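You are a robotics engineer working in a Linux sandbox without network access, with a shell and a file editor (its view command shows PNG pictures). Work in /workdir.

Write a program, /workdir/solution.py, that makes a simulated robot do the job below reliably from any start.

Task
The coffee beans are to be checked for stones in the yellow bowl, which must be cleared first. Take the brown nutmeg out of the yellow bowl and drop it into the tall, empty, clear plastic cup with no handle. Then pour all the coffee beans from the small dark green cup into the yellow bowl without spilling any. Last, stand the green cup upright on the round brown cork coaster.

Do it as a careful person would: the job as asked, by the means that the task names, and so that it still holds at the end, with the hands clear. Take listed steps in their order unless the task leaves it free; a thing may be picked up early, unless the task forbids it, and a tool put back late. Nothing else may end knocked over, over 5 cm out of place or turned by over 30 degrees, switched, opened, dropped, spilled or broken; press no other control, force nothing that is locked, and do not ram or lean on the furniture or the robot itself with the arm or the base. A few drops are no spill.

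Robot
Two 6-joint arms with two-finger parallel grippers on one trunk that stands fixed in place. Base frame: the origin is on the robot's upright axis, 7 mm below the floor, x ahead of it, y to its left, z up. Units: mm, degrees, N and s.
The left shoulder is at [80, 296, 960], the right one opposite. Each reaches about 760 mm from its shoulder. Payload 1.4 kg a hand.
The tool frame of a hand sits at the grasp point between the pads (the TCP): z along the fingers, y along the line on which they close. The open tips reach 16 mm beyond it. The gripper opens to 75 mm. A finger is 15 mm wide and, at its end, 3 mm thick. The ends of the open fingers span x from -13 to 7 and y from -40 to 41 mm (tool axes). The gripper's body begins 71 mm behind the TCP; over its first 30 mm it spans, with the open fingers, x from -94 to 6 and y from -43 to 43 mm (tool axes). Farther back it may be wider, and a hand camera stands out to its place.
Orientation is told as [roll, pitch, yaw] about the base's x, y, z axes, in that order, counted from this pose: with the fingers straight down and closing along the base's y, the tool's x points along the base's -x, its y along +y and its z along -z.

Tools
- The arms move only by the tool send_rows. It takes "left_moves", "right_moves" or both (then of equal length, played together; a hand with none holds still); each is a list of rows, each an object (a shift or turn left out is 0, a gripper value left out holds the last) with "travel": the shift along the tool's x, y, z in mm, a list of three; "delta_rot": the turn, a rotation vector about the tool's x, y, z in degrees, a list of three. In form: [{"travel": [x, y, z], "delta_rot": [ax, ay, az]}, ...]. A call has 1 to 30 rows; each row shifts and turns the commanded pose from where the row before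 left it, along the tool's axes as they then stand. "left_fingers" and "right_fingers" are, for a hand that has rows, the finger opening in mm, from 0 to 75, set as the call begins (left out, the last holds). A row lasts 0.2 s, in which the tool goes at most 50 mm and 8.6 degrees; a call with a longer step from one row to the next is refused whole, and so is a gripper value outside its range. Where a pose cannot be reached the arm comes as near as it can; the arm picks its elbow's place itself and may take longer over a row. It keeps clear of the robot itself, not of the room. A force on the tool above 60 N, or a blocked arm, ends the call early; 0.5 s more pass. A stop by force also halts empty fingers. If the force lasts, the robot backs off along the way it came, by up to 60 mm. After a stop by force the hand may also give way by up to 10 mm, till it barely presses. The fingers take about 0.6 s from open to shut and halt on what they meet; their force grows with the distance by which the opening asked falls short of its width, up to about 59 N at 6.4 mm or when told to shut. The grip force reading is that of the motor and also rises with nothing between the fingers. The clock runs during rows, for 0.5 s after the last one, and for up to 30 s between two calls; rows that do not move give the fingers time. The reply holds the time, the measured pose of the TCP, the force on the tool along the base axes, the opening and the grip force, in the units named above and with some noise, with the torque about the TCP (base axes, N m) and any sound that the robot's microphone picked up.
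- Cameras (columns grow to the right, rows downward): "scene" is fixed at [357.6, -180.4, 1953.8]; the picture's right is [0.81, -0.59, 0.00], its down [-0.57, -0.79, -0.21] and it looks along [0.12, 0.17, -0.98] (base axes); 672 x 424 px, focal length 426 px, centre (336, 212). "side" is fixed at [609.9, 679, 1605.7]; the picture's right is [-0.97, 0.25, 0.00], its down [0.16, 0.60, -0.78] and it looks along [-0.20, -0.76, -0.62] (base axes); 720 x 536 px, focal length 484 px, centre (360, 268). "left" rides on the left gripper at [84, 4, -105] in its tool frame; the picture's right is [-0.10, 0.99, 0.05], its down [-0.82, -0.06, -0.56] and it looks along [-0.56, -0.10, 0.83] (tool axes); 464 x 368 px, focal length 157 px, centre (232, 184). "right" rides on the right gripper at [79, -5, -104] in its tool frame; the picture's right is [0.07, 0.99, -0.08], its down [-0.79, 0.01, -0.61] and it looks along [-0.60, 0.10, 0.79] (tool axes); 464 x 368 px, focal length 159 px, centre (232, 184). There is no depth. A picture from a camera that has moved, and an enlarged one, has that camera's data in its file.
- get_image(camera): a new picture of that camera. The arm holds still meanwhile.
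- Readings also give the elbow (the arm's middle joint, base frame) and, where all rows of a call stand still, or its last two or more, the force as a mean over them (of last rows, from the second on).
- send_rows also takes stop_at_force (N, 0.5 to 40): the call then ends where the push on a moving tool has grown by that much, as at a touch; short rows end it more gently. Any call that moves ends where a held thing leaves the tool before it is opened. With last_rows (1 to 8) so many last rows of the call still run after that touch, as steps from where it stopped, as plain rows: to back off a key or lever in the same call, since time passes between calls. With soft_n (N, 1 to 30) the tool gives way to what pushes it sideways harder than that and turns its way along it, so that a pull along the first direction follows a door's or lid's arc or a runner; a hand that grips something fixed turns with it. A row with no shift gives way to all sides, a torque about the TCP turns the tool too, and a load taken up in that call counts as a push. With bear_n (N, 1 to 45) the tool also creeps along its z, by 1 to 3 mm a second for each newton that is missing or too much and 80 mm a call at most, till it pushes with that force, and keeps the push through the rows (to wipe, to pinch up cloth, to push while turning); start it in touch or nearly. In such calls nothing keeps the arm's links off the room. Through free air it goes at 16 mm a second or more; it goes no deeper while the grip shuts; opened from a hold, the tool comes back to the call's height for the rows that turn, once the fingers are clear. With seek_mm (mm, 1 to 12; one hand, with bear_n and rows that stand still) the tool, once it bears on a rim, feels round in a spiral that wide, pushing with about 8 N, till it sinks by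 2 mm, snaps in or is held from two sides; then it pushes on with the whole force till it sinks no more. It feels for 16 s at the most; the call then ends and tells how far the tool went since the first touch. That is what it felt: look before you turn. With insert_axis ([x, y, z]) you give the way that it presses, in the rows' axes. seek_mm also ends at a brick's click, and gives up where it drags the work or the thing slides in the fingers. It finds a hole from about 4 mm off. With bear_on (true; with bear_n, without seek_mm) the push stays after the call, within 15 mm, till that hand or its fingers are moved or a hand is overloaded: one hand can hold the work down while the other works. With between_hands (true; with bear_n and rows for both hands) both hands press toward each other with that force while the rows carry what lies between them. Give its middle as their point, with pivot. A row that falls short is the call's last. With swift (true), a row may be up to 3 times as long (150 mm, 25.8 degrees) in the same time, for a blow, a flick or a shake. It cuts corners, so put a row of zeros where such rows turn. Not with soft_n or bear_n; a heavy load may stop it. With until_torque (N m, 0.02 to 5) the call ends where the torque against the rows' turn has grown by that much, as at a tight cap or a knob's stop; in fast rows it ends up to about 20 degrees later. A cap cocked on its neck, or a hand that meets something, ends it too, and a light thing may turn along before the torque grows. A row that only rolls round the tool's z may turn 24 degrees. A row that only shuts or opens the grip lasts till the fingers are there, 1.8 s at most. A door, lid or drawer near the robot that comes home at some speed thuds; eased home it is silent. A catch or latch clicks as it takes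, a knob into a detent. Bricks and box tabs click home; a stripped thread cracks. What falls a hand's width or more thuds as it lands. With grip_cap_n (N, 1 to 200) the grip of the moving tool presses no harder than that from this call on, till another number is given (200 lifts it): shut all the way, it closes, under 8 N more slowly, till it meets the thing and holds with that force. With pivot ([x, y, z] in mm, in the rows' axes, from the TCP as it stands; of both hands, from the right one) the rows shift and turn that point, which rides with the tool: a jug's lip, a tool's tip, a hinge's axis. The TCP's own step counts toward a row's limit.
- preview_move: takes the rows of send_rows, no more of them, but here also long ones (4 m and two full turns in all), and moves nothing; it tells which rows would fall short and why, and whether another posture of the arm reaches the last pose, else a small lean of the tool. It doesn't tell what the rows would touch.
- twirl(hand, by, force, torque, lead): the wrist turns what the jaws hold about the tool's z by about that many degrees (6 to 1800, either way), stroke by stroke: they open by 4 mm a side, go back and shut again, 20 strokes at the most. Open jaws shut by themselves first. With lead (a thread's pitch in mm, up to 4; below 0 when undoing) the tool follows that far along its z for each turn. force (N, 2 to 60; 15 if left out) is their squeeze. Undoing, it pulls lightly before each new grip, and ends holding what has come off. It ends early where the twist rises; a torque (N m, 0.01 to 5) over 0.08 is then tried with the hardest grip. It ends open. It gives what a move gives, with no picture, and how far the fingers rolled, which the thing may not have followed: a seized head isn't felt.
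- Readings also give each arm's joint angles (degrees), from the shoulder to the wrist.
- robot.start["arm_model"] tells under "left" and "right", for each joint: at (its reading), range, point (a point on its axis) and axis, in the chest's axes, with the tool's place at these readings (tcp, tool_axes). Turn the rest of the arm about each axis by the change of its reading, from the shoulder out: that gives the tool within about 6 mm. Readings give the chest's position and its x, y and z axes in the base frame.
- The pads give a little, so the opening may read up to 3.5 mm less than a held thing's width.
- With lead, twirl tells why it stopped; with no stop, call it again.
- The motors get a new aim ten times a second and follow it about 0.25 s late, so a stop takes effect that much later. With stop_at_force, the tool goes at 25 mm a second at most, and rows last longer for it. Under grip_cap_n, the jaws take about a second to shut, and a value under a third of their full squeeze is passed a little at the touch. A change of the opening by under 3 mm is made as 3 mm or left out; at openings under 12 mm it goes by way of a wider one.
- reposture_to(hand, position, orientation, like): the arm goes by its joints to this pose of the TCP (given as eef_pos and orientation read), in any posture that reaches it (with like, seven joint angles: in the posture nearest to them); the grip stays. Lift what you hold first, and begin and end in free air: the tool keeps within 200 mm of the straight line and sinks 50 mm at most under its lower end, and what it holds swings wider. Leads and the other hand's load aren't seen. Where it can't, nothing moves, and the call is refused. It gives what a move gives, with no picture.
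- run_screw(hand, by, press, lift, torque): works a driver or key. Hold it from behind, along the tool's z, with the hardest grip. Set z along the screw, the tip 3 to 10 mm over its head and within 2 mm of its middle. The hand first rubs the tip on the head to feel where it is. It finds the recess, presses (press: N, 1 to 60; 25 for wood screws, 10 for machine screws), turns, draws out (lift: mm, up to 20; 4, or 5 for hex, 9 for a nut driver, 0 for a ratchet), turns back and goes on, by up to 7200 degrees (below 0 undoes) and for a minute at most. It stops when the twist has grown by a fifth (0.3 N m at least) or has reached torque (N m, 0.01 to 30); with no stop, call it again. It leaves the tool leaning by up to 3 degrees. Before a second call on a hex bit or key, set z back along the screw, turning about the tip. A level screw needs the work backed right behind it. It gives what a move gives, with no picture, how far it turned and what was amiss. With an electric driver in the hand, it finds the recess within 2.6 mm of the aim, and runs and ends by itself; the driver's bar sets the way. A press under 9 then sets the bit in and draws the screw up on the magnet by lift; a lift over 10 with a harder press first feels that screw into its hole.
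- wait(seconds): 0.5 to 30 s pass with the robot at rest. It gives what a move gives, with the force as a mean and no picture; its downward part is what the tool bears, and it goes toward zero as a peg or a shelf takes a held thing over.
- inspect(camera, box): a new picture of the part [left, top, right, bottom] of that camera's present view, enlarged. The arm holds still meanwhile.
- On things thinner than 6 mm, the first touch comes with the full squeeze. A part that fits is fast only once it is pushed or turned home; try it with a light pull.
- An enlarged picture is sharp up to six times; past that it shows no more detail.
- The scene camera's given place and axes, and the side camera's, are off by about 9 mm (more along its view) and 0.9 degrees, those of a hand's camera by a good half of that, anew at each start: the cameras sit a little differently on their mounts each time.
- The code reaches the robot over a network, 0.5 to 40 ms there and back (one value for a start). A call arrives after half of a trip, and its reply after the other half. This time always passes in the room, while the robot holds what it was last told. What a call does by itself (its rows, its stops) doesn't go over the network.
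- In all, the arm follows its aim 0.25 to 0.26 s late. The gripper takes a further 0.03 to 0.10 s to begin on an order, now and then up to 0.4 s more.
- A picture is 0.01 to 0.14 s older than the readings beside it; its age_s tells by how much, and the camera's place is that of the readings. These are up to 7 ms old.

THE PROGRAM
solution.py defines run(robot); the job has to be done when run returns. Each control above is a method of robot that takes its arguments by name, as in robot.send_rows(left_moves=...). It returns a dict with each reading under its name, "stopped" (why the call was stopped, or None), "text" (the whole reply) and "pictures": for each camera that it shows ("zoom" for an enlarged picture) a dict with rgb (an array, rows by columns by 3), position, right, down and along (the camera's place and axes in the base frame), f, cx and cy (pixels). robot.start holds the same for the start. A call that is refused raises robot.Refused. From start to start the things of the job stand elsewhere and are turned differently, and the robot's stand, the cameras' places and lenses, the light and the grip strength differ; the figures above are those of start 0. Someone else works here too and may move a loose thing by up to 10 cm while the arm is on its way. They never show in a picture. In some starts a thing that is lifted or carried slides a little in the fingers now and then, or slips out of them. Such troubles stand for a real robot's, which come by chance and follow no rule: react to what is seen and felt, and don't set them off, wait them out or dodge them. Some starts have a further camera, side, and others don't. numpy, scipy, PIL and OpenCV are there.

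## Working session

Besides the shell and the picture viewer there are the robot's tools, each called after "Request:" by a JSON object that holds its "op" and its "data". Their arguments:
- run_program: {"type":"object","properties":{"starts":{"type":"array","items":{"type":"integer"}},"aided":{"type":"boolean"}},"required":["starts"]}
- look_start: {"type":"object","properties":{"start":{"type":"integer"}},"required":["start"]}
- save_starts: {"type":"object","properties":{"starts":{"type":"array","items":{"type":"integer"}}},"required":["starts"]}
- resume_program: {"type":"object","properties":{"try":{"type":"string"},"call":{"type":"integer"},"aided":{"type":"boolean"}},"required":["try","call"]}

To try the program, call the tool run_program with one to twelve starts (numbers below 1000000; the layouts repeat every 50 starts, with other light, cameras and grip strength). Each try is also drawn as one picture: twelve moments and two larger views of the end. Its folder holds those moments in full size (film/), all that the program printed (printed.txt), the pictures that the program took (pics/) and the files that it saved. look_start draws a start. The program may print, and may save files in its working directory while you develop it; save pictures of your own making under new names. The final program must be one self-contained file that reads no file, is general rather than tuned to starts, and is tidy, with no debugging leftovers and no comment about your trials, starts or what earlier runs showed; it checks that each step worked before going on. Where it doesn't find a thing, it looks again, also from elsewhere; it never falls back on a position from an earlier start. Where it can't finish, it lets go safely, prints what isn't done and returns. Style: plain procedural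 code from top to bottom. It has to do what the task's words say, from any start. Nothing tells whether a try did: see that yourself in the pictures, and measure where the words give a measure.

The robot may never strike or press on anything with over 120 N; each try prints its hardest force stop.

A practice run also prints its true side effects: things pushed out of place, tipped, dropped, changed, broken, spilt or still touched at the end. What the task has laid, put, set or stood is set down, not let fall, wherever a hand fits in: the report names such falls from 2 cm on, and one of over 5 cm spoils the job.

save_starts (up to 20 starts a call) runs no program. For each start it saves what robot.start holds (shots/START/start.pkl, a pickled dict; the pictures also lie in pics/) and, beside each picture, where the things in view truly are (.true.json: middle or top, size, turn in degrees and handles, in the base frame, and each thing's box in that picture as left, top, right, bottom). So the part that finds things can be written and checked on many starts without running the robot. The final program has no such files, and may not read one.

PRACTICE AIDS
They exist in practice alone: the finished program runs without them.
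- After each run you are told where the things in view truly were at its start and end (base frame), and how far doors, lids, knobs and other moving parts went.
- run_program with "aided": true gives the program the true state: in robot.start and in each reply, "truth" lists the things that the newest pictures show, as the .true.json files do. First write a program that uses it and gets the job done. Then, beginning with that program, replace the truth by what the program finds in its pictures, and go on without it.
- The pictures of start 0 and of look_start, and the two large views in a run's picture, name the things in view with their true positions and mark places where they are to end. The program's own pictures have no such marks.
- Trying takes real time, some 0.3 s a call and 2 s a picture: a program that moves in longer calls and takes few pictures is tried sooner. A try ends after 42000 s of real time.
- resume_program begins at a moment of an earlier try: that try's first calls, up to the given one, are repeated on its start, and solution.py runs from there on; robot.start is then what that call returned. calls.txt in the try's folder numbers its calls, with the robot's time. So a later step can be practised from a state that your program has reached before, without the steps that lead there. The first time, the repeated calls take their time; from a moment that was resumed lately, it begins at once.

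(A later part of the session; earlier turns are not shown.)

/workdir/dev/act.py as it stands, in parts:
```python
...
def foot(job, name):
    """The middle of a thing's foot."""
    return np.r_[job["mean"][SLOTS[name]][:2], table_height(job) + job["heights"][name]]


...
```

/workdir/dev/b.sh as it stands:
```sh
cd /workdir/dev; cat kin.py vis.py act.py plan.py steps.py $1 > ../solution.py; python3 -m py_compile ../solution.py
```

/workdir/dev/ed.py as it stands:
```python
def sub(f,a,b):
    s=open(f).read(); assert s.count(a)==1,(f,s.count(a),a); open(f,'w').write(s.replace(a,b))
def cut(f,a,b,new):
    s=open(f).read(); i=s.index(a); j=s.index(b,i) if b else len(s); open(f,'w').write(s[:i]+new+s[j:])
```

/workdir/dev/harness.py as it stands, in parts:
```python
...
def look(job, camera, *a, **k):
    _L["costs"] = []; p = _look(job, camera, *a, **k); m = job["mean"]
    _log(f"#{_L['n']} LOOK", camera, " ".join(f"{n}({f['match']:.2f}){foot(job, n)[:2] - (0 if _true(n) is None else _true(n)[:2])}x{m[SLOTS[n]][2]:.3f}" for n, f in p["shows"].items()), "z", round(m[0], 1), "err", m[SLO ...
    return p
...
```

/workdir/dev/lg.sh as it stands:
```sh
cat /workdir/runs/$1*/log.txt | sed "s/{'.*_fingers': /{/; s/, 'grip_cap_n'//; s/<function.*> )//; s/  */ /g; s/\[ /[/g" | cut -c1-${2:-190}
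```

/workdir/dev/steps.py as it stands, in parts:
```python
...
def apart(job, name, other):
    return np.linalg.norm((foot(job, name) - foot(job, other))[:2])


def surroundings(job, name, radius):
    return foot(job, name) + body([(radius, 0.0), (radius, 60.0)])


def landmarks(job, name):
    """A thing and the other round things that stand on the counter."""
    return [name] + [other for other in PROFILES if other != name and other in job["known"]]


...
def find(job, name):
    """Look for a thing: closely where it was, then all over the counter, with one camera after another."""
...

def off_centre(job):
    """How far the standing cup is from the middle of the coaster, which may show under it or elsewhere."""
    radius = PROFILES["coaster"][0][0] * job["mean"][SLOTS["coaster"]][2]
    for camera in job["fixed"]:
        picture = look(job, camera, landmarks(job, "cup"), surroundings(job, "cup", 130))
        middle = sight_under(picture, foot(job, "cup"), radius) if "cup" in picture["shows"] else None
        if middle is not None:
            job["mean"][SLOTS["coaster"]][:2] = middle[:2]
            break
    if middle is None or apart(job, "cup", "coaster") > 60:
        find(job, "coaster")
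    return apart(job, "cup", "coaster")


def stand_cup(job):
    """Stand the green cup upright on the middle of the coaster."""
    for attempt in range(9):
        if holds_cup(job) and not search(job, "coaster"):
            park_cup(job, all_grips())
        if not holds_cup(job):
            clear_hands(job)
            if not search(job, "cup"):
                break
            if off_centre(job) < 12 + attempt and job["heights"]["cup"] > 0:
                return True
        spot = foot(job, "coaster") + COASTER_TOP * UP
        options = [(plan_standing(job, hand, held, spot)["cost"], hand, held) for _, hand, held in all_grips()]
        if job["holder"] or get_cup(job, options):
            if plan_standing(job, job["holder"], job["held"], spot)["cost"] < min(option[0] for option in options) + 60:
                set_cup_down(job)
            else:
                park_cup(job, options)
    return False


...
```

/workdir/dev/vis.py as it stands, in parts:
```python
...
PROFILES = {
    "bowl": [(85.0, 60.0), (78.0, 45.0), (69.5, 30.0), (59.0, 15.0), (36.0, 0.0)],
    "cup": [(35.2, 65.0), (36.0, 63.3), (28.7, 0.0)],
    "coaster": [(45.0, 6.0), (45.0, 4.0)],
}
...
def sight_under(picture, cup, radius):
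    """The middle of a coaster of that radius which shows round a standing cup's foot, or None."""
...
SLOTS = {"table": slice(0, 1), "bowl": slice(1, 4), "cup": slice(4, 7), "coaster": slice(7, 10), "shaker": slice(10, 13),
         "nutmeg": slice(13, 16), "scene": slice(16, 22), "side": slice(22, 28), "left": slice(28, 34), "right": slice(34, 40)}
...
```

```bash
cd /workdir/dev && python3 - <<'E'
from ed import *
cut('steps.py','def off_centre(job):','def stand_cup(job):','''def off_centre(job):
    """How far the standing cup is from the middle of the coaster, which may show under it or elsewhere."""
    middle = None
    for camera in job["fixed"] if apart(job, "cup", "coaster") < 90 else []:
        picture = look(job, camera, landmarks(job, "cup"), surroundings(job, "cup", 130))
        if "cup" in picture["shows"]:
            middle = sight_under(picture, foot(job, "cup"), PROFILES["coaster"][0][0] * job["mean"][SLOTS["coaster"]][2])
            break
    if middle is not None:
        job["mean"][SLOTS["coaster"]][:2] = middle[:2]
    if middle is None or apart(job, "cup", "coaster") > 60:
        find(job, "coaster")
    return apart(job, "cup", "coaster")


''')
E
sh b.sh harness.py; sh lg.sh 025_start1036 200 | awk '/^#120 /{f=1} f' | head -48
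```

```text
(no output)
```

Request:
{"op": "run_program", "data": {"starts": [1035]}}

```text
start 1035: the program ran to its end; ended at 198 s after 157 calls; force stops 0; side effects: none; picture: runs/026_start1035/film.png
truly, at the start (base frame, mm): nutmeg middle [611.0, -141.0, 900.0], turned -84.0 degrees; shaker cup middle [627.0, -428.0, 963.0], turned 165.0 degrees; coffee bean cup middle [668.0, 64.0, 921.0], turned 126.0 degrees; yellow bowl middle [611.0, -141.0, 919.0], turned -84.0 degrees; coaster middle [701.0, 276.0, 891.0], turned -65.0 degrees; coffee tin middle [553.0, 426.0, 933.0], turned -67.0 degrees; plate middle [505.0, 405.0, 675.0], turned -43.0 degrees; plate middle [505.0, 405.0, 670.0], turned 46.0 degrees; tall glass middle [476.0, 197.0, 655.0], turned -15.0 degrees; plate middle [505.0, 405.0, 664.0], turned -118.0 degrees; glass middle [488.0, -260.0, 636.0], turned 142.0 degrees; plate middle [505.0, 405.0, 658.0], turned -19.0 degrees; plate middle [504.0, 405.0, 652.0], turned 133.0 degrees; plate middle [505.0, 405.0, 646.0], turned -95.0 degrees; plate middle [505.0, 405.0, 641.0], turned 15.0 degrees; plate middle [504.0, 405.0, 635.0], turned -140.0 degrees
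truly, at the end (base frame, mm): nutmeg middle [619.0, -440.0, 900.0], turned 54.0 degrees; shaker cup middle [627.0, -428.0, 963.0], turned 165.0 degrees; coffee bean cup middle [708.0, 276.0, 927.0], turned 142.0 degrees; yellow bowl middle [614.0, -141.0, 919.0], turned -83.0 degrees; coaster middle [702.0, 276.0, 891.0], turned -65.0 degrees; microwave door middle [377.0, -640.0, 1114.0], turned to 0.0 degrees (shut 0.0, open 100.0); coffee tin middle [553.0, 426.0, 933.0], turned -67.0 degrees
truly, parts that move: microwave door turns from 0 (shut) to 100 (open) degrees: 0 at the start, 0 to 0 on the way, 0 at the end; milk frother switch slides from 0 (shut) to 16 (open) mm: 0 at the start, 0 to 0 on the way, 0 at the end; milk frother whisk turns from 0 (shut) to 360 (open) degrees: 0 at the start, 0 to 0 on the way, 0 at the end; coffee maker switch slides from 0 (shut) to 16 (open) mm: 0 at the start, 0 to 0 on the way, 0 at the end; coffee maker lid turns from 0 (shut) to 110 (open) degrees: 105 at the start, 105 to 105 on the way, 105 at the end
```

```bash
cd /workdir/dev && sh lg.sh 025_start1036 170 | awk '/^#12[0-4] /{f=1} f' | head -36; sh lg.sh 026_start1035 170 | awk '/approach \(.*nutmeg/{f=1} f' | head -16
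```

```text
#121 LOOK scene coaster(0.99)[584.3 153.3]x1.061 z 880.8 err [0.5 -0.4 -0.1 0.3 4.7 -20.6] [5]
 == find (coaster) -> . 0.3s
 == choose_stopover (right,[-33.3 0. 37.4 0.7 0. -0.7],list16) -> (18.17,[488. -64. 880.8]) 1.4s
#122 r t149 n8 [411 -117 964] e [0 -1 0] q [49 23 97 60 132 -93] F 7 w 65.7 
 == travel (right,[407.7 -106.2 970.9],arr) -> True 0.4s
#123 LOOK scene bowl(0.99)[572. -192.6]x0.997 z 880.9 err [0.5 -0.3 -0.1 0.5 4.7 -20.5] [3]
#124 LOOK right bowl(0.92)[572. -192.6]x0.997 z 880.9 err [0.6 -1.5 -0.4 -4.1 12.1 12.2] [8]
 == measure_held_cup () -> True [-33.3 0. 37.1 39.5 0. -41.1] 0.1s
 == approach (right,bowl,f) -> {cost:9.51,goal:([486.7 -62.9 930.7],arr),start:([407.9 -106.4 970.7],arr)} 0.8s
#126 r t152 n7 [490 -77 936] e [-1 -2 -1] q [45 43 73 61 133 -98] F 8 w 65.7 
#127 r t153 n5 [493 -77 930] e [2 -2 11] q [45 43 75 58 134 -98] F 7 w 65.7 
#128 r t154 n2 [493 -77 930] e [3 -2 15] q [45 43 75 57 134 -98] F 4 w 65.7 
#129 r t156 n3 [494 -77 929] e [3 -2 14] q [45 43 75 57 134 -98] F 3 w 74.9 75 
#130 r t158 n7 [466 -57 969] e [0 -2 0] q [49 42 68 70 134 -92] F 5 w 74.9 
#131 r t159 n3 [461 -52 1011] e [0 -2 0] q [50 42 58 80 134 -91] F 3 w 74.9 
#132 LOOK right bowl(0.96)[571.8 -193.6]x0.994 coaster(1.27)[584. 154.2]x1.062 z 880.9 err [0.6 -2. -0.9 -0.4 12.6 6.1] [15]
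 == lower_and_let_go (0.00) -> True 0.2s
 == set_cup_down ([488. -64. 880.8]) -> True 1.0s
#133 r t166 n30 [277 -295 1096] e [6 5 -4] q [4 -18 93 81 93 -4] F 3 w 74.9 
#134 r t167 n4 [271 -301 1100] e [1 -1 0] q [0 -21 95 80 90 0] F 3 w 74.9 
 == travel (right,[269.8 -287.3 1106. ],arr) -> True 0.3s
#135 LOOK scene cup(0.95)[494.8 -63.5]x0.993 bowl(0.98)[570.5 -192.9]x0.994 coaster(0.97)[582.8 153. ]x1.062 z 880.8 err [0.5 -0.3 -0.1 1. 4.6 -20.1] [16]
 == find (cup) -> . 0.3s
#136 LOOK scene cup(0.86)[493.5 -64.6]x0.994 bowl(1.00)[571.2 -192.8]x0.995 z 880.9 err [0.5 -0.3 -0.1 1. 4.7 -20.2] [7]
#137 LOOK side cup(0.87)[492.9 -65.5]x0.996 coaster(0.73)[585.2 153.4]x1.064 z 881.0 err [0.4 -0.3 -0.3 3.4 -4.1 2. ] [15]
#138 LOOK scene coaster(0.99)[584.7 153.4]x1.063 cup(0.71)[493.7 -65.5]x0.996 z 881.0 err [0.5 -0.3 -0.1 0.9 4.2 -20. ] [8]
 == find (coaster) -> . 0.3s
 == off_centre () -> 237.11 1.0s
 == choose_grip (list16) -> (11.72,left,[32.3 0. 34.4 -0.7 0. -0.7]) 0.1s
#139 l t170 n2 [268 299 1102] e [-2 -2 2] q [0 -22 94 80 90 0] F 1 w 74.2 75 
#140 l t175 n22 [464 -37 996] e [0 0 1] q [41 23 83 25 92 0] F 3 w 74.2 
 == travel (left,[457. -39.8 999.8],arr) -> True 0.3s
#141 LOOK scene cup(1.25)[441.7 -91.1]x0.994 bowl(0.99)[572.4 -192.8]x0.996 coaster(0.94)[585.1 153.6]x1.065 z 881.0 err [0.4 -0.3 -0.1 1. 4.8 -19.7] [601, 22, 11, 10, 60
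#142 LOOK left cup(0.97)[441. -91.9]x0.993 z 881.5 err [0.2 1.9 3.4 -1.3 14.2 -5.7] [9]
#143 l t178 n7 [408 -77 1006] e [0 0 0] q [49 19 88 24 95 2] F 7 w 74.2 
 == travel (left,[406.6 -63.1 1000.3],arr) -> True 0.3s
 == approach (right,nutmeg,f) -> {cost:13.57,goal:([604.9 -148.1 903.1],arr),start:([585.6 -153.5 1013.1],arr)} 0.7s
#31 r t26 n4 [608 -141 957] e [-1 -1 3] q [17 47 49 48 96 11] F 2 w 49.9 
#32 LOOK scene bowl(1.08)[609.8 -147.3]x1.001 cup(0.99)[668.3 58.5]x0.993 z 879.7 err [-0.9 0.5 0.2 2. 3.3 6.3] [9]
#33 LOOK right nutmeg(0.69)[610. -148.]x1.000 bowl(0.62)[610.2 -148.2]x1.001 cup(0.77)[668.5 58.9]x0.991 z 878.4 err [-2. 1.6 1. -5.5 -9.5 -5.3] [21, 20, 20, 18, 20, 6, 4
 == shift_seen (right,nutmeg) -> 2.71 0.5s
#34 r t28 n3 [610 -139 928] e [0 0 -1] q [17 46 57 40 96 11] F 10 w 49.9 
#35 r t29 n4 [613 -139 910] e [2 0 3] q [17 46 61 35 96 11] F 1 w 49.9 
#36 r t32 n5 [614 -137 910] e [4 2 3] q [17 46 61 34 96 11] F 1 w 24.0 0 
#37 r t33 n3 [614 -138 936] e [0 0 2] q [17 46 56 40 96 11] F 2 w 24.0 
#38 r t34 n5 [591 -142 1024] e [0 2 5] q [18 44 38 59 96 12] F 2 w 24.0 
 == take_nutmeg (right,3.69) -> True 1.3s
#39 LOOK scene shaker(0.56)[626.3 -433.3]x1.000 bowl(0.66)[612.3 -147.8]x1.001 z 878.4 err [-0.9 0.5 0.2 1.9 3.1 5.7] [7]
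 == find (shaker) -> . 0.2s
#40 r t39 n17 [627 -421 1091] e [3 1 0] q [-11 30 58 32 96 6] F 2 w 24.0 
 == travel (right,[619.9 -431.1 1085.6],arr) -> True 0.3s
#41 LOOK scene bowl(0.72)[612.9 -147.3]x1.001 z 878.4 err [-0.9 0.5 0.2 1.9 3.1 5.6] [6]
```

Request:
{"op": "run_program", "data": {"starts": [1037,1038,1039,1040,1041,1042,1043,1044,1045,1046,1047,1048]}}

```text
start 1037: the program ran to its end; ended at 134 s after 109 calls; force stops 0; side effects: none; picture: runs/027_start1037/film.png
truly, at the start (base frame, mm): nutmeg middle [579.0, -35.0, 899.0], turned -90.0 degrees; shaker cup middle [440.0, -228.0, 961.0], turned -37.0 degrees; coffee bean cup middle [481.0, 117.0, 918.0], turned -175.0 degrees; yellow bowl middle [579.0, -35.0, 916.0], turned -90.0 degrees; coaster middle [547.0, 247.0, 889.0], turned 77.0 degrees; microwave door middle [297.0, -646.0, 1112.0], turned to 0.0 degrees (shut 0.0, open 100.0); coffee tin middle [577.0, 535.0, 931.0], turned -72.0 degrees; microwave turntable middle [289.0, -841.0, 1024.0], turned to 0.0 degrees (shut 0.0, open 90.0); plate middle [528.0, 381.0, 673.0], turned -49.0 degrees; tall glass middle [442.0, 179.0, 653.0], turned 22.0 degrees; plate middle [527.0, 381.0, 667.0], turned 40.0 degrees; plate middle [527.0, 381.0, 661.0], turned -123.0 degrees; plate middle [528.0, 382.0, 655.0], turned -25.0 degrees
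truly, at the end (base frame, mm): nutmeg middle [447.0, -226.0, 899.0], turned -101.0 degrees; shaker cup middle [440.0, -228.0, 961.0], turned -37.0 degrees; coffee bean cup middle [547.0, 245.0, 925.0], turned -155.0 degrees; yellow bowl middle [579.0, -35.0, 916.0], turned -90.0 degrees; coaster middle [547.0, 247.0, 889.0], turned 77.0 degrees; microwave door middle [297.0, -646.0, 1112.0], turned to 0.0 degrees (shut 0.0, open 100.0); coffee tin middle [577.0, 535.0, 931.0], turned -72.0 degrees
truly, parts that move: microwave door turns from 0 (shut) to 100 (open) degrees: 0 at the start, 0 to 0 on the way, 0 at the end; microwave turntable turns from 0 (shut) to 90 (open) degrees: 0 at the start, 0 to 0 on the way, 0 at the end; milk frother switch slides from 0 (shut) to 16 (open) mm: 0 at the start, 0 to 0 on the way, 0 at the end

start 1038: the program ran to its end; ended at 132 s after 106 calls; force stops 0; side effects: none; picture: runs/027_start1038/film.png
truly, at the start (base frame, mm): nutmeg middle [587.0, -112.0, 896.0], turned -96.0 degrees; shaker cup middle [528.0, -330.0, 958.0], turned -76.0 degrees; coffee bean cup middle [569.0, 123.0, 916.0], turned -76.0 degrees; yellow bowl middle [587.0, -112.0, 914.0], turned -96.0 degrees; coaster middle [569.0, 312.0, 886.0], turned 26.0 degrees; plate middle [578.0, 279.0, 670.0], turned -55.0 degrees; glass middle [417.0, -267.0, 631.0], turned 60.0 degrees; plate middle [577.0, 279.0, 665.0], turned 34.0 degrees; plate middle [577.0, 279.0, 659.0], turned -130.0 degrees; coffee tin middle [646.0, 455.0, 928.0], turned -78.0 degrees; plate middle [578.0, 279.0, 653.0], turned -31.0 degrees; plate middle [577.0, 279.0, 647.0], turned 122.0 degrees; glass middle [454.0, -365.0, 631.0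], turned 105.0 degrees; plate middle [578.0, 279.0, 641.0], turned -106.0 degrees; plate middle [578.0, 279.0, 636.0], turned 3.0 degrees; plate middle [577.0, 279.0, 630.0], turned -151.0 degrees
truly, at the end (base frame, mm): nutmeg middle [546.0, -333.0, 896.0], turned -131.0 degrees; shaker cup middle [528.0, -330.0, 958.0], turned -76.0 degrees; coffee bean cup middle [568.0, 317.0, 921.0], turned -56.0 degrees; yellow bowl middle [588.0, -113.0, 914.0], turned -96.0 degrees; coaster middle [570.0, 313.0, 886.0], turned 26.0 degrees; coffee tin middle [646.0, 455.0, 928.0], turned -78.0 degrees
truly, parts that move: milk frother switch slides from 0 (shut) to 16 (open) mm: 0 at the start, 0 to 0 on the way, 0 at the end; milk frother whisk turns from 0 (shut) to 360 (open) degrees: 0 at the start, 0 to 0 on the way, 0 at the end; coffee maker switch slides from 0 (shut) to 16 (open) mm: 0 at the start, 0 to 0 on the way, 0 at the end; microwave door turns from 0 (shut) to 100 (open) degrees: 0 at the start, 0 to 0 on the way, 0 at the end

start 1039: the program ran to its end; ended at 121 s after 102 calls; force stops 0; side effects: none; picture: runs/027_start1039/film.png
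truly, at the start (base frame, mm): nutmeg middle [462.0, -57.0, 898.0], turned -90.0 degrees; shaker cup middle [372.0, -206.0, 960.0], turned -13.0 degrees; coffee bean cup middle [472.0, 214.0, 918.0], turned -128.0 degrees; yellow bowl middle [462.0, -57.0, 916.0], turned -90.0 degrees; coaster middle [600.0, 296.0, 888.0], turned 66.0 degrees; microwave door middle [215.0, -612.0, 1111.0], turned to 0.0 degrees (shut 0.0, open 100.0); coffee tin middle [463.0, 513.0, 930.0], turned -73.0 degrees; tall glass middle [353.0, 207.0, 653.0], turned -55.0 degrees; plate middle [451.0, 413.0, 673.0], turned -49.0 degrees; plate middle [451.0, 413.0, 661.0], turned -124.0 degrees; plate middle [451.0, 414.0, 655.0], turned -25.0 degrees; clear jug middle [696.0, 453.0, 960.0], turned 180.0 degrees; coffee maker switch middle [650.0, -544.0, 897.0], slid to 0.0 (shut 0.0, open 16.0)
truly, at the end (base frame, mm): nutmeg middle [389.0, -208.0, 902.0], turned -156.0 degrees; shaker cup middle [372.0, -206.0, 960.0], turned -13.0 degrees; coffee bean cup middle [606.0, 302.0, 924.0], turned -102.0 degrees; yellow bowl middle [467.0, -48.0, 916.0], turned -89.0 degrees; coaster middle [600.0, 296.0, 888.0], turned 66.0 degrees; microwave door middle [215.0, -612.0, 1111.0], turned to 0.0 degrees (shut 0.0, open 100.0); coffee tin middle [463.0, 513.0, 930.0], turned -73.0 degrees; milk frother switch middle [673.0, -285.0, 905.0], slid to 0.0 (shut 0.0, open 16.0)
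truly, parts that move: microwave door turns from 0 (shut) to 100 (open) degrees: 0 at the start, 0 to 0 on the way, 0 at the end; coffee maker switch slides from 0 (shut) to 16 (open) mm: 0 at the start, 0 to 0 on the way, 0 at the end; milk frother switch slides from 0 (shut) to 16 (open) mm: 0 at the start, 0 to 0 on the way, 0 at the end

start 1040: the program ran to its end; ended at 314 s after 257 calls; force stops 0; side effects: none; picture: runs/027_start1040/film.png
truly, at the start (base frame, mm): nutmeg middle [582.0, -195.0, 886.0], turned -94.0 degrees; shaker cup middle [567.0, -386.0, 948.0], turned 5.0 degrees; coffee bean cup middle [613.0, -24.0, 906.0], turned -149.0 degrees; yellow bowl middle [582.0, -195.0, 904.0], turned -94.0 degrees; coaster middle [757.0, 192.0, 876.0], turned -141.0 degrees; glass middle [429.0, -329.0, 621.0], turned 102.0 degrees; coffee tin middle [618.0, 374.0, 918.0], turned -76.0 degrees; glass middle [481.0, -232.0, 621.0], turned 102.0 degrees; plate middle [565.0, 326.0, 660.0], turned -53.0 degrees; ramekin middle [437.0, -443.0, 596.0], turned -85.0 degrees; plate middle [564.0, 326.0, 655.0], turned 37.0 degrees; plate middle [564.0, 325.0, 649.0], turned -127.0 degrees; plate middle [565.0, 326.0, 643.0], turned -29.0 degrees; plate middle [564.0, 326.0, 637.0], turned 124.0 degrees; plate middle [565.0, 326.0, 631.0], turned -104.0 degrees; glass middle [485.0, -142.0, 621.0], turned 64.0 degrees
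truly, at the end (base frame, mm): nutmeg middle [576.0, -396.0, 887.0], turned -79.0 degrees; shaker cup middle [567.0, -386.0, 948.0], turned 5.0 degrees; coffee bean cup middle [759.0, 193.0, 911.0], turned -119.0 degrees; yellow bowl middle [583.0, -197.0, 904.0], turned -94.0 degrees; coaster middle [757.0, 192.0, 876.0], turned -141.0 degrees; microwave door middle [267.0, -684.0, 1099.0], turned to 0.0 degrees (shut 0.0, open 100.0); coffee tin middle [618.0, 374.0, 918.0], turned -76.0 degrees; microwave time dial middle [20.0, -643.0, 1103.0], turned to -0.0 degrees (shut 0.0, open 330.0); microwave stop button middle [41.0, -654.0, 1007.0], slid to -0.0 (shut 0.0, open 2.0)
truly, parts that move: microwave door turns from 0 (shut) to 100 (open) degrees: 0 at the start, 0 to 0 on the way, 0 at the end; microwave time dial turns from 0 (shut) to 330 (open) degrees: -0 at the start, -0 to -0 on the way, -0 at the end; microwave stop button slides from 0 (shut) to 2 (open) mm: -0 at the start, -0 to -0 on the way, -0 at the end; milk frother switch slides from 0 (shut) to 16 (open) mm: 0 at the start, 0 to 0 on the way, 0 at the end; coffee maker switch slides from 0 (shut) to 16 (open) mm: 0 at the start, 0 to 0 on the way, 0 at the end

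start 1041: the program ran to its end; ended at 230 s after 181 calls; force stops 0; side effects: none; picture: runs/027_start1041/film.png
truly, at the start (base frame, mm): nutmeg middle [493.0, -69.0, 889.0], turned -91.0 degrees; shaker cup middle [510.0, -217.0, 951.0], turned 8.0 degrees; coffee bean cup middle [602.0, 96.0, 909.0], turned 13.0 degrees; yellow bowl middle [493.0, -69.0, 907.0], turned -91.0 degrees; coaster middle [460.0, 197.0, 879.0], turned 155.0 degrees; coffee tin middle [502.0, 501.0, 921.0], turned -73.0 degrees; glass middle [372.0, -241.0, 624.0], turned 146.0 degrees; tall glass middle [384.0, 178.0, 644.0], turned 15.0 degrees; plate middle [484.0, 402.0, 664.0], turned -50.0 degrees; plate middle [483.0, 402.0, 658.0], turned 39.0 degrees; plate middle [483.0, 402.0, 652.0], turned -125.0 degrees; glass middle [425.0, -159.0, 624.0], turned 104.0 degrees; plate middle [484.0, 402.0, 646.0], turned -26.0 degrees; plate middle [483.0, 402.0, 640.0], turned 127.0 degrees; ramekin middle [391.0, -372.0, 599.0], turned -82.0 degrees; plate middle [484.0, 402.0, 635.0], turned -101.0 degrees
truly, at the end (base frame, mm): nutmeg middle [493.0, -69.0, 889.0], turned -91.0 degrees; shaker cup middle [510.0, -217.0, 951.0], turned 8.0 degrees; coffee bean cup middle [602.0, 96.0, 909.0], turned 13.0 degrees; yellow bowl middle [493.0, -69.0, 907.0], turned -91.0 degrees; coaster middle [460.0, 197.0, 879.0], turned 155.0 degrees; coffee tin middle [502.0, 501.0, 921.0], turned -73.0 degrees
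truly, parts that move: milk frother switch slides from 0 (shut) to 16 (open) mm: 0 at the start, 0 to 0 on the way, 0 at the end; milk frother whisk turns from 0 (shut) to 360 (open) degrees: 0 at the start, 0 to 0 on the way, 0 at the end
Not done: moving the nutmeg from the bowl into the tall clear cup; pouring the beans into the bowl; standing the green cup on the coaster

start 1042: the program ran to its end; ended at 120 s after 93 calls; force stops 0; side effects: none; picture: runs/027_start1042/film.png
truly, at the start (base frame, mm): nutmeg middle [548.0, -92.0, 894.0], turned -97.0 degrees; shaker cup middle [383.0, -324.0, 955.0], turned 7.0 degrees; coffee bean cup middle [442.0, 125.0, 913.0], turned 171.0 degrees; yellow bowl middle [548.0, -92.0, 911.0], turned -97.0 degrees; coaster middle [616.0, 181.0, 883.0], turned -117.0 degrees; microwave door middle [192.0, -676.0, 1106.0], turned to 0.0 degrees (shut 0.0, open 100.0); coffee tin middle [616.0, 473.0, 925.0], turned -79.0 degrees; plate middle [547.0, 315.0, 667.0], turned -56.0 degrees; plate middle [546.0, 315.0, 662.0], turned 33.0 degrees; plate middle [546.0, 315.0, 656.0], turned -131.0 degrees
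truly, at the end (base frame, mm): nutmeg middle [397.0, -340.0, 894.0], turned -135.0 degrees; shaker cup middle [383.0, -324.0, 955.0], turned 7.0 degrees; coffee bean cup middle [618.0, 183.0, 919.0], turned -176.0 degrees; yellow bowl middle [550.0, -91.0, 911.0], turned -97.0 degrees; coaster middle [619.0, 180.0, 883.0], turned -117.0 degrees; microwave door middle [192.0, -676.0, 1106.0], turned to 0.0 degrees (shut 0.0, open 100.0); coffee tin middle [616.0, 473.0, 925.0], turned -79.0 degrees
truly, parts that move: microwave door turns from 0 (shut) to 100 (open) degrees: 0 at the start, 0 to 0 on the way, 0 at the end; milk frother switch slides from 0 (shut) to 16 (open) mm: 0 at the start, 0 to 0 on the way, 0 at the end; coffee maker switch slides from 0 (shut) to 16 (open) mm: 0 at the start, 0 to 0 on the way, 0 at the end

start 1043: the program ran to its end; ended at 161 s after 133 calls; force stops 0; side effects: none; picture: runs/027_start1043/film.png
truly, at the start (base frame, mm): nutmeg middle [586.0, -2.0, 900.0], turned -94.0 degrees; shaker cup middle [508.0, -278.0, 962.0], turned 30.0 degrees; coffee bean cup middle [677.0, 224.0, 920.0], turned 66.0 degrees; yellow bowl middle [586.0, -2.0, 918.0], turned -94.0 degrees; coaster middle [571.0, 278.0, 890.0], turned -166.0 degrees; glass middle [459.0, -285.0, 635.0], turned 106.0 degrees; ramekin middle [426.0, -405.0, 610.0], turned -86.0 degrees; tall glass middle [496.0, 178.0, 655.0], turned -33.0 degrees; plate middle [563.0, 362.0, 674.0], turned -53.0 degrees; plate middle [563.0, 362.0, 669.0], turned 36.0 degrees; glass middle [494.0, -185.0, 635.0], turned 102.0 degrees; plate middle [563.0, 362.0, 663.0], turned -128.0 degrees; plate middle [563.0, 363.0, 657.0], turned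 -30.0 degrees; tall glass middle [561.0, -300.0, 655.0], turned -147.0 degrees; glass middle [427.0, -100.0, 635.0], turned 81.0 degrees; plate middle [562.0, 362.0, 651.0], turned 123.0 degrees
truly, at the end (base frame, mm): nutmeg middle [505.0, -266.0, 900.0], turned -121.0 degrees; shaker cup middle [508.0, -278.0, 962.0], turned 30.0 degrees; coffee bean cup middle [565.0, 278.0, 926.0], turned 64.0 degrees; yellow bowl middle [587.0, -1.0, 918.0], turned -94.0 degrees; coaster middle [571.0, 278.0, 890.0], turned -166.0 degrees; microwave door middle [254.0, -644.0, 1113.0], turned to 0.0 degrees (shut 0.0, open 100.0); microwave time dial middle [7.0, -600.0, 1118.0], turned to -0.0 degrees (shut 0.0, open 330.0); microwave stop button middle [28.0, -611.0, 1021.0], slid to -0.0 (shut 0.0, open 2.0); microwave start button middle [-15.0, -608.0, 1021.0], slid to -0.0 (shut 0.0, open 2.0)
truly, parts that move: microwave door turns from 0 (shut) to 100 (open) degrees: 0 at the start, 0 to 0 on the way, 0 at the end; milk frother switch slides from 0 (shut) to 16 (open) mm: 0 at the start, 0 to 0 on the way, 0 at the end; microwave time dial turns from 0 (shut) to 330 (open) degrees: -0 at the start, -0 to -0 on the way, -0 at the end; microwave stop button slides from 0 (shut) to 2 (open) mm: -0 at the start, -0 to -0 on the way, -0 at the end; microwave start button slides from 0 (shut) to 2 (open) mm: -0 at the start, -0 to -0 on the way, -0 at the end; coffee maker switch slides from 0 (shut) to 16 (open) mm: 0 at the start, 0 to 0 on the way, 0 at the end

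start 1044: the program ran to its end; ended at 182 s after 144 calls; force stops 0; side effects: none; picture: runs/027_start1044/film.png
truly, at the start (base frame, mm): nutmeg middle [522.0, -93.0, 901.0], turned -90.0 degrees; shaker cup middle [452.0, -346.0, 962.0], turned 71.0 degrees; coffee bean cup middle [590.0, 152.0, 920.0], turned -142.0 degrees; yellow bowl middle [522.0, -93.0, 918.0], turned -90.0 degrees; coaster middle [501.0, 352.0, 891.0], turned -146.0 degrees; coffee tin middle [527.0, 477.0, 933.0], turned -73.0 degrees; tall glass middle [409.0, 187.0, 655.0], turned 29.0 degrees; glass middle [414.0, -195.0, 635.0], turned 105.0 degrees; glass middle [421.0, -290.0, 635.0], turned 92.0 degrees; plate middle [511.0, 377.0, 675.0], turned -50.0 degrees; plate middle [511.0, 377.0, 669.0], turned 40.0 degrees; plate middle [511.0, 377.0, 663.0], turned -124.0 degrees; plate middle [511.0, 377.0, 657.0], turned -26.0 degrees; plate middle [510.0, 377.0, 651.0], turned 127.0 degrees; plate middle [511.0, 377.0, 646.0], turned -101.0 degrees; glass middle [420.0, -92.0, 635.0], turned 78.0 degrees
truly, at the end (base frame, mm): nutmeg middle [446.0, -347.0, 901.0], turned -137.0 degrees; shaker cup middle [452.0, -346.0, 962.0], turned 71.0 degrees; coffee bean cup middle [507.0, 357.0, 926.0], turned -1.0 degrees; yellow bowl middle [527.0, -96.0, 918.0], turned -91.0 degrees; coaster middle [501.0, 352.0, 891.0], turned -146.0 degrees; microwave door middle [269.0, -647.0, 1113.0], turned to 0.0 degrees (shut 0.0, open 100.0); coffee tin middle [527.0, 477.0, 933.0], turned -73.0 degrees; microwave stop button middle [41.0, -629.0, 1022.0], slid to -0.0 (shut 0.0, open 2.0); microwave start button middle [-3.0, -629.0, 1022.0], slid to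 -0.0 (shut 0.0, open 2.0)
truly, parts that move: microwave door turns from 0 (shut) to 100 (open) degrees: 0 at the start, 0 to 0 on the way, 0 at the end; microwave stop button slides from 0 (shut) to 2 (open) mm: -0 at the start, -0 to -0 on the way, -0 at the end; microwave start button slides from 0 (shut) to 2 (open) mm: -0 at the start, -0 to -0 on the way, -0 at the end; milk frother switch slides from 0 (shut) to 16 (open) mm: 0 at the start, 0 to 0 on the way, 0 at the end; milk frother whisk turns from 0 (shut) to 360 (open) degrees: 0 at the start, 0 to 0 on the way, 0 at the end; coffee maker switch slides from 0 (shut) to 16 (open) mm: 0 at the start, 0 to 0 on the way, 0 at the end

start 1045: the program ran to its end; ended at 183 s after 145 calls; force stops 0; side effects: none; picture: runs/027_start1045/film.png
truly, at the start (base frame, mm): nutmeg middle [602.0, -109.0, 900.0], turned -88.0 degrees; shaker cup middle [520.0, -348.0, 962.0], turned -34.0 degrees; coffee bean cup middle [703.0, 60.0, 920.0], turned -153.0 degrees; yellow bowl middle [602.0, -109.0, 918.0], turned -88.0 degrees; coaster middle [661.0, 258.0, 891.0], turned -40.0 degrees; plate middle [495.0, 358.0, 675.0], turned -48.0 degrees; plate middle [495.0, 358.0, 669.0], turned 42.0 degrees; plate middle [495.0, 358.0, 663.0], turned -122.0 degrees; glass middle [449.0, -318.0, 635.0], turned 118.0 degrees; plate middle [495.0, 359.0, 657.0], turned -24.0 degrees; glass middle [427.0, -208.0, 635.0], turned 133.0 degrees; plate middle [494.0, 358.0, 651.0], turned 129.0 degrees; plate middle [495.0, 359.0, 646.0], turned -99.0 degrees; plate middle [495.0, 359.0, 640.0], turned 11.0 degrees; tall glass middle [450.0, 154.0, 655.0], turned -19.0 degrees; plate middle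 [494.0, 359.0, 635.0], turned -144.0 degrees
truly, at the end (base frame, mm): nutmeg middle [530.0, -349.0, 904.0], turned -94.0 degrees; shaker cup middle [520.0, -348.0, 962.0], turned -34.0 degrees; coffee bean cup middle [665.0, 260.0, 926.0], turned -141.0 degrees; yellow bowl middle [602.0, -109.0, 918.0], turned -89.0 degrees; coaster middle [661.0, 258.0, 891.0], turned -40.0 degrees; microwave door middle [289.0, -674.0, 1113.0], turned to 0.0 degrees (shut 0.0, open 100.0); coffee tin middle [586.0, 461.0, 933.0], turned -71.0 degrees
truly, parts that move: milk frother switch slides from 0 (shut) to 16 (open) mm: 0 at the start, 0 to 0 on the way, 0 at the end; microwave door turns from 0 (shut) to 100 (open) degrees: 0 at the start, 0 to 0 on the way, 0 at the end; milk frother whisk turns from 0 (shut) to 360 (open) degrees: 0 at the start, 0 to 0 on the way, 0 at the end; coffee maker switch slides from 0 (shut) to 16 (open) mm: 0 at the start, 0 to 0 on the way, 0 at the end

start 1046: the program ran to its end; ended at 123 s after 100 calls; force stops 0; side effects: none; picture: runs/027_start1046/film.png
truly, at the start (base frame, mm): nutmeg middle [575.0, -128.0, 894.0], turned -89.0 degrees; shaker cup middle [460.0, -337.0, 955.0], turned 113.0 degrees; coffee bean cup middle [591.0, 95.0, 913.0], turned 87.0 degrees; yellow bowl middle [575.0, -128.0, 911.0], turned -89.0 degrees; coaster middle [467.0, 295.0, 883.0], turned -63.0 degrees; coffee tin middle [566.0, 442.0, 925.0], turned -72.0 degrees; glass middle [461.0, -332.0, 628.0], turned 112.0 degrees; plate middle [549.0, 342.0, 667.0], turned -48.0 degrees; plate middle [548.0, 342.0, 662.0], turned 41.0 degrees; plate middle [548.0, 341.0, 656.0], turned -123.0 degrees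; plate middle [548.0, 342.0, 650.0], turned -24.0 degrees; plate middle [548.0, 341.0, 644.0], turned 128.0 degrees; glass middle [519.0, -221.0, 628.0], turned 100.0 degrees; plate middle [548.0, 342.0, 639.0], turned -100.0 degrees; plate middle [548.0, 342.0, 633.0], turned 10.0 degrees; plate middle [548.0, 342.0, 627.0], turned -145.0 degrees
truly, at the end (base frame, mm): nutmeg middle [445.0, -334.0, 894.0], turned -128.0 degrees; shaker cup middle [460.0, -337.0, 955.0], turned 113.0 degrees; coffee bean cup middle [473.0, 294.0, 919.0], turned 102.0 degrees; yellow bowl middle [575.0, -128.0, 911.0], turned -89.0 degrees; coaster middle [470.0, 292.0, 883.0], turned -63.0 degrees; coffee tin middle [566.0, 442.0, 925.0], turned -72.0 degrees; microwave door middle [331.0, -688.0, 1106.0], turned to 0.0 degrees (shut 0.0, open 100.0); microwave time dial middle [81.0, -667.0, 1111.0], turned to -0.0 degrees (shut 0.0, open 330.0); microwave stop button middle [103.0, -675.0, 1014.0], slid to -0.0 (shut 0.0, open 2.0); microwave start button middle [59.0, -676.0, 1014.0], slid to -0.0 (shut 0.0, open 2.0)
truly, parts that move: microwave door turns from 0 (shut) to 100 (open) degrees: 0 at the start, 0 to 0 on the way, 0 at the end; microwave time dial turns from 0 (shut) to 330 (open) degrees: -0 at the start, -0 to -0 on the way, -0 at the end; microwave stop button slides from 0 (shut) to 2 (open) mm: -0 at the start, -0 to -0 on the way, -0 at the end; microwave start button slides from 0 (shut) to 2 (open) mm: -0 at the start, -0 to -0 on the way, -0 at the end; milk frother switch slides from 0 (shut) to 16 (open) mm: 0 at the start, 0 to 0 on the way, 0 at the end; coffee maker switch slides from 0 (shut) to 16 (open) mm: 0 at the start, 0 to 0 on the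 way, 0 at the end

start 1047: the program ran to its end; ended at 171 s after 123 calls; force stops 0; side effects: none; picture: runs/027_start1047/film.png
truly, at the start (base frame, mm): nutmeg middle [582.0, -177.0, 899.0], turned -89.0 degrees; shaker cup middle [479.0, -412.0, 960.0], turned -114.0 degrees; coffee bean cup middle [514.0, -14.0, 918.0], turned -6.0 degrees; yellow bowl middle [582.0, -177.0, 916.0], turned -89.0 degrees; coaster middle [733.0, 235.0, 888.0], turned -43.0 degrees; coffee tin middle [569.0, 393.0, 930.0], turned -71.0 degrees; glass middle [456.0, -233.0, 633.0], turned 110.0 degrees; plate middle [520.0, 346.0, 672.0], turned -48.0 degrees; plate middle [520.0, 346.0, 667.0], turned 42.0 degrees; glass middle [481.0, -324.0, 633.0], turned 98.0 degrees; plate middle [520.0, 346.0, 661.0], turned -122.0 degrees; plate middle [520.0, 346.0, 655.0], turned -24.0 degrees; plate middle [519.0, 346.0, 649.0], turned 129.0 degrees; plate middle [520.0, 346.0, 643.0], turned -99.0 degrees; plate middle [520.0, 346.0, 638.0], turned 11.0 degrees; plate middle [519.0, 346.0, 632.0], turned -144.0 degrees
truly, at the end (base frame, mm): nutmeg middle [500.0, -418.0, 899.0], turned -123.0 degrees; shaker cup middle [480.0, -412.0, 960.0], turned -114.0 degrees; coffee bean cup middle [737.0, 236.0, 924.0], turned -104.0 degrees; yellow bowl middle [582.0, -179.0, 916.0], turned -89.0 degrees; coaster middle [737.0, 235.0, 888.0], turned -43.0 degrees; coffee tin middle [569.0, 393.0, 930.0], turned -71.0 degrees; microwave door middle [309.0, -685.0, 1111.0], turned to 0.0 degrees (shut 0.0, open 100.0)
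truly, parts that move: microwave door turns from 0 (shut) to 100 (open) degrees: 0 at the start, 0 to 0 on the way, 0 at the end; milk frother switch slides from 0 (shut) to 16 (open) mm: 0 at the start, 0 to 0 on the way, 0 at the end; milk frother whisk turns from 0 (shut) to 360 (open) degrees: 0 at the start, 0 to 0 on the way, 0 at the end; coffee maker switch slides from 0 (shut) to 16 (open) mm: 0 at the start, 0 to 0 on the way, 0 at the end; middle back window first louvre turns from 0 (shut) to 70 (open) degrees: 52 at the start, 52 to 52 on the way, 52 at the end

start 1048: the program ran to its end; ended at 163 s after 140 calls; force stops 0; side effects: none; picture: runs/027_start1048/film.png
truly, at the start (base frame, mm): nutmeg middle [574.0, -147.0, 887.0], turned -89.0 degrees; shaker cup middle [529.0, -369.0, 948.0], turned -121.0 degrees; coffee bean cup middle [502.0, 96.0, 906.0], turned 35.0 degrees; yellow bowl middle [574.0, -147.0, 904.0], turned -89.0 degrees; coaster middle [701.0, 139.0, 877.0], turned 85.0 degrees; coffee tin middle [565.0, 423.0, 919.0], turned -72.0 degrees; glass middle [426.0, -293.0, 621.0], turned 161.0 degrees; plate middle [515.0, 375.0, 661.0], turned -48.0 degrees; plate middle [515.0, 375.0, 655.0], turned 41.0 degrees; plate middle [515.0, 374.0, 649.0], turned -123.0 degrees; glass middle [437.0, -187.0, 621.0], turned 98.0 degrees; tall glass middle [469.0, 170.0, 641.0], turned -20.0 degrees; plate middle [515.0, 375.0, 643.0], turned -24.0 degrees; plate middle [515.0, 374.0, 637.0], turned 129.0 degrees; ramekin middle [448.0, -402.0, 596.0], turned -81.0 degrees; plate middle [515.0, 375.0, 632.0], turned -100.0 degrees
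truly, at the end (base frame, mm): nutmeg middle [533.0, -361.0, 887.0], turned -54.0 degrees; shaker cup middle [529.0, -369.0, 948.0], turned -121.0 degrees; coffee bean cup middle [705.0, 139.0, 912.0], turned 70.0 degrees; yellow bowl middle [574.0, -147.0, 904.0], turned -89.0 degrees; coaster middle [702.0, 139.0, 877.0], turned 84.0 degrees; microwave door middle [298.0, -655.0, 1099.0], turned to 0.0 degrees (shut 0.0, open 100.0); coffee tin middle [565.0, 423.0, 919.0], turned -72.0 degrees; microwave time dial middle [48.0, -634.0, 1104.0], turned to -0.0 degrees (shut 0.0, open 330.0); microwave stop button middle [70.0, -643.0, 1008.0], slid to -0.0 (shut 0.0, open 2.0); microwave start button middle [26.0, -643.0, 1008.0], slid to -0.0 (shut 0.0, open 2.0)
truly, parts that move: microwave door turns from 0 (shut) to 100 (open) degrees: 0 at the start, 0 to 0 on the way, 0 at the end; microwave stop button slides from 0 (shut) to 2 (open) mm: -0 at the start, -0 to -0 on the way, -0 at the end; microwave time dial turns from 0 (shut) to 330 (open) degrees: -0 at the start, -0 to -0 on the way, -0 at the end; microwave start button slides from 0 (shut) to 2 (open) mm: -0 at the start, -0 to -0 on the way, -0 at the end; milk frother switch slides from 0 (shut) to 16 (open) mm: 0 at the start, 0 to 0 on the way, 0 at the end; coffee maker switch slides from 0 (shut) to 16 (open) mm: 0 at the start, 0 to 0 on the way, 0 at the end
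```

```bash
cd /workdir/dev && python3 an2.py 027 500; sh lg.sh 027_start1041 190 | awk '/== survey/{f=1} f' | head -44
```

```text
1037 | #76 w66.4>67.3; takeLp; pour; #91 w67.2>66.0; off9
1038 | takeLp; pour; off6
1039 | #47 nutmeg_in_shaker()=F; #57 find(nutmeg)=N; takeLp; #73 w68.1>66.4; pour; #95 e[3,-1,13]; #96 e[3,0,12]; off11
1040 | takeLr; takeRp; pour; takeLr; #162 cup jump 66; takeLr; takeLr; #207 approach(left,coaster,=N; #207 set_cup_down()=F; off95; takeLr; off5
1041 | #12 coaster jump 16; #66 take_nutmeg(right,88.67)=F; #85 take_nutmeg(right,88.82)=F; #104 take_nutmeg(right,88.82)=F; #123 take_nutmeg(right,88.79)=F; #142 take_nutmeg(right,88.81)=F; #161 take_nutmeg(right,88.80)=F; #180 take_nutmeg(right,88.79)=F; #181 clear_bowl()=F
1042 | #12 bowl jump 18; #12 cup jump 20; #12 coaster jump 20; #18 shaker jump 17; takeLp; #72 w68.6>67.8; #74 w67.8>65.6; #75 w65.6>63.6; pour; #81 slid[14,-15,0,0]; off8
1043 | #49 nutmeg_in_shaker()=F; #59 find(nutmeg)=N; takeLr; takeLp; pour; off1
1044 | #12 cup jump 15; #12 coaster jump 16; #17 bowl jump 22; #18 shaker jump 24; #44 nutmeg_in_shaker()=F; #54 find(nutmeg)=N; takeLp; #73 slid[-6,10,1,1]; pour; #73 pour()=F; #87 e[1,-3,11]; #88 e[2,-2,12]; #107 w67.5>68.5; takeLp; #114 e[0,1,-13]; #119 w68.5>67.5; #122 w67.5>66.0; pour; off10
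1045 | #17 bowl jump 17; #17 cup jump 15; #18 shaker jump 17; takeLr; takeLp; pour; takeLr; off9
1046 | #44 nutmeg_in_shaker()=F; #54 find(nutmeg)=N; takeLp; pour; off3
1047 | takeLp; pour; takeLr; #116 e[3,0,11]; off3
1048 | #49 nutmeg_in_shaker()=F; #59 find(nutmeg)=N; takeLp; pour; #111 cup jump 74; takeLr; off7
 == survey () -> True 4.2s
#49 LOOK scene bowl(0.99)[482.5 -78.1]x1.004 cup(0.93)[595. 86.1]x0.995 coaster(1.04)[450.9 186.9]x0.987 z 879.1 err [0. 0.1 -0.4 2.9 3. 7.4] [15]
 == find (bowl) -> . 0.2s
#50 LOOK scene nutmeg(0.95)[483.3 -79. ]x1.000 bowl(0.96)[483. -78.]x1.003 z 879.1 err [0. 0.1 -0.4 2.8 2.9 7.4] [4]
#51 LOOK scene shaker(0.67)[498.3 -225.6]x1.000 bowl(0.98)[483.2 -77.9]x1.004 z 879.1 err [0. 0. -0.3 2.7 2.9 7.3] [6]
 == find (shaker) -> . 0.2s
#52 r t47 n2 [269 -300 1100] e [0 0 0] q [-8 -21 95 82 72 -34] F 1 w 49.8 50 
#53 r t52 n23 [470 -85 1068] e [2 1 1] q [30 36 37 81 102 26] F 9 w 49.8 
 == travel (right,[471.2 -83.7 1062.4],arr) -> True 0.3s
#54 LOOK scene shaker(0.64)[498.2 -225.7]x1.000 bowl(0.89)[483.2 -77.6]x1.004 z 879.1 err [0. 0. -0.3 2.7 2.9 7.3] [5]
 == find (shaker) -> . 0.2s
#55 r t55 n9 [477 -83 1017] e [0 -1 -1] q [30 32 56 66 102 26] F 8 w 49.8 
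 == travel (right,[480.1 -79. 1013.3],arr) -> True 0.3s
#56 LOOK scene cup(0.95)[595.2 86.5]x0.995 coaster(0.97)[451. 187.5]x0.992 shaker(0.67)[498.2 -225.8]x1.000 z 879.0 err [0. 0. -0.4 2.8 2.9 7.1] [11]
#57 LOOK right nutmeg(0.94)[482. -77.6]x1.000 bowl(0.87)[482. -76.9]x1.003 cup(0.92)[593.8 88.3]x0.995 coaster(0.64)[449. 188.5]x0.991 z 879.5 err [-3. 1.6 1.8 12.2 -5.1 -8.1] [27, 27, 27, 2
 == approach (right,nutmeg,f) -> {cost:11.20,goal:([478.5 -77.8 903.7],arr),start:([478.5 -77.8 1013.7],arr)} 1.0s
#58 r t57 n4 [467 -73 957] e [1 0 0] q [31 28 76 50 101 28] F 10 w 49.8 
#59 LOOK scene bowl(1.36)[482.2 -76.5]x1.003 cup(0.99)[594.3 88.6]x0.995 coaster(0.90)[448.4 189. ]x0.998 shaker(0.67)[496.7 -225. ]x1.000 z 879.5 err [0.1 0.1 -0.2 2.2 3. 7.6] [23, 23, 15, 
#60 LOOK right nutmeg(0.95)[481.8 -77.8]x1.000 bowl(0.76)[482.9 -76. ]x1.003 cup(0.96)[594.6 89.3]x0.994 coaster(0.56)[447.9 189.3]x0.997 z 879.0 err [-3.5 2.1 1.4 12.1 -8.3 -7.8] [35, 35, 3
 == shift_seen (right,nutmeg) -> 4.30 0.8s
#61 r t59 n3 [465 -71 930] e [-1 -1 -3] q [31 28 83 43 101 28] F 5 w 49.8 
#62 r t60 n4 [466 -70 913] e [-1 0 2] q [31 28 86 39 101 28] F 4 w 49.8 
#63 r t64 n5 [464 -69 908] e [-2 1 -3] q [31 29 87 38 100 28] F 1 w 0.0 0 
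#64 r t65 n2 [464 -68 908] e [-2 2 -3] q [31 29 87 38 100 28] F 2 w 49.5 50 
#65 r t66 n3 [463 -68 932] e [-1 0 -1] q [31 28 82 44 100 28] F 2 w 49.5 
#66 r t68 n5 [466 -71 1020] e [-1 -2 -1] q [31 30 60 65 101 28] F 11 w 49.5 
 == take_nutmeg (right,88.67) -> False 2.4s
#67 r t72 n18 [271 -300 1100] e [1 0 0] q [0 -21 95 80 90 0] F 3 w 49.5 
 == travel (right,[282. -308.3 1092.2],arr) -> True 0.3s
#68 LOOK scene bowl(0.98)[482. -77.1]x1.003 cup(0.98)[594.9 89. ]x0.994 coaster(0.98)[448.9 187.8]x0.996 z 879.0 err [0. 0.1 -0.2 2.7 3.3 7.4] [20]
 == find (bowl) -> . 0.2s
#69 LOOK scene nutmeg(0.96)[482.3 -78. ]x1.000 bowl(0.95)[482.2 -77.2]x1.003 z 879.0 err [0. 0.1 -0.2 2.7 3.2 7.4] [6]
#70 LOOK scene shaker(0.74)[495.9 -225.7]x1.000 bowl(0.99)[482.1 -77. ]x1.003 z 879.0 err [0.1 0.1 -0.2 2.6 3.1 7.3] [7]
 == find (shaker) -> . 0.2s
#71 r t74 n2 [271 -300 1100] e [1 0 0] q [0 -21 95 80 90 0] F 2 w 49.5 50 
#72 r t78 n19 [466 -71 1071] e [3 1 1] q [31 36 36 80 101 28] F 6 w 49.5 
 == travel (right,[474.5 -80.5 1062.4],arr) -> True 0.3s
#73 LOOK scene shaker(0.72)[495.6 -225.8]x1.000 bowl(0.56)[482.1 -76.6]x1.003 z 879.0 err [0.1 0.1 -0.2 2.6 3.1 7.3] [5]
 == find (shaker) -> . 0.2s
#74 r t81 n10 [467 -69 1020] e [0 1 -2] q [31 30 59 64 101 28] F 3 w 49.5 
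 == travel (right,[479. -78.1 1013.2],arr) -> True 0.3s
#75 LOOK scene bowl(1.11)[481.4 -77. ]x1.002 cup(0.98)[594.6 88.5]x0.994 coaster(0.89)[448.7 187.2]x0.997 shaker(0.68)[494.6 -226.7]x1.000 z 879.1 err [-0. 0.2 -0.2 3. 3.8 7.6] [15]
#76 LOOK right nutmeg(0.97)[481.2 -78.4]x1.000 bowl(0.90)[481. -78.1]x1.002 cup(0.90)[593.8 88. ]x0.994 coaster(1.01)[448.4 187.4]x0.994 z 879.6 err [-3.3 1.7 1.3 12.4 -7.7 -6.6] [23, 22, 22
 == approach (right,nutmeg,f) -> {cost:9.73,goal:([477.6 -78.5 903.8],arr),start:([477.6 -78.5 1013.8],arr)} 1.0s
```

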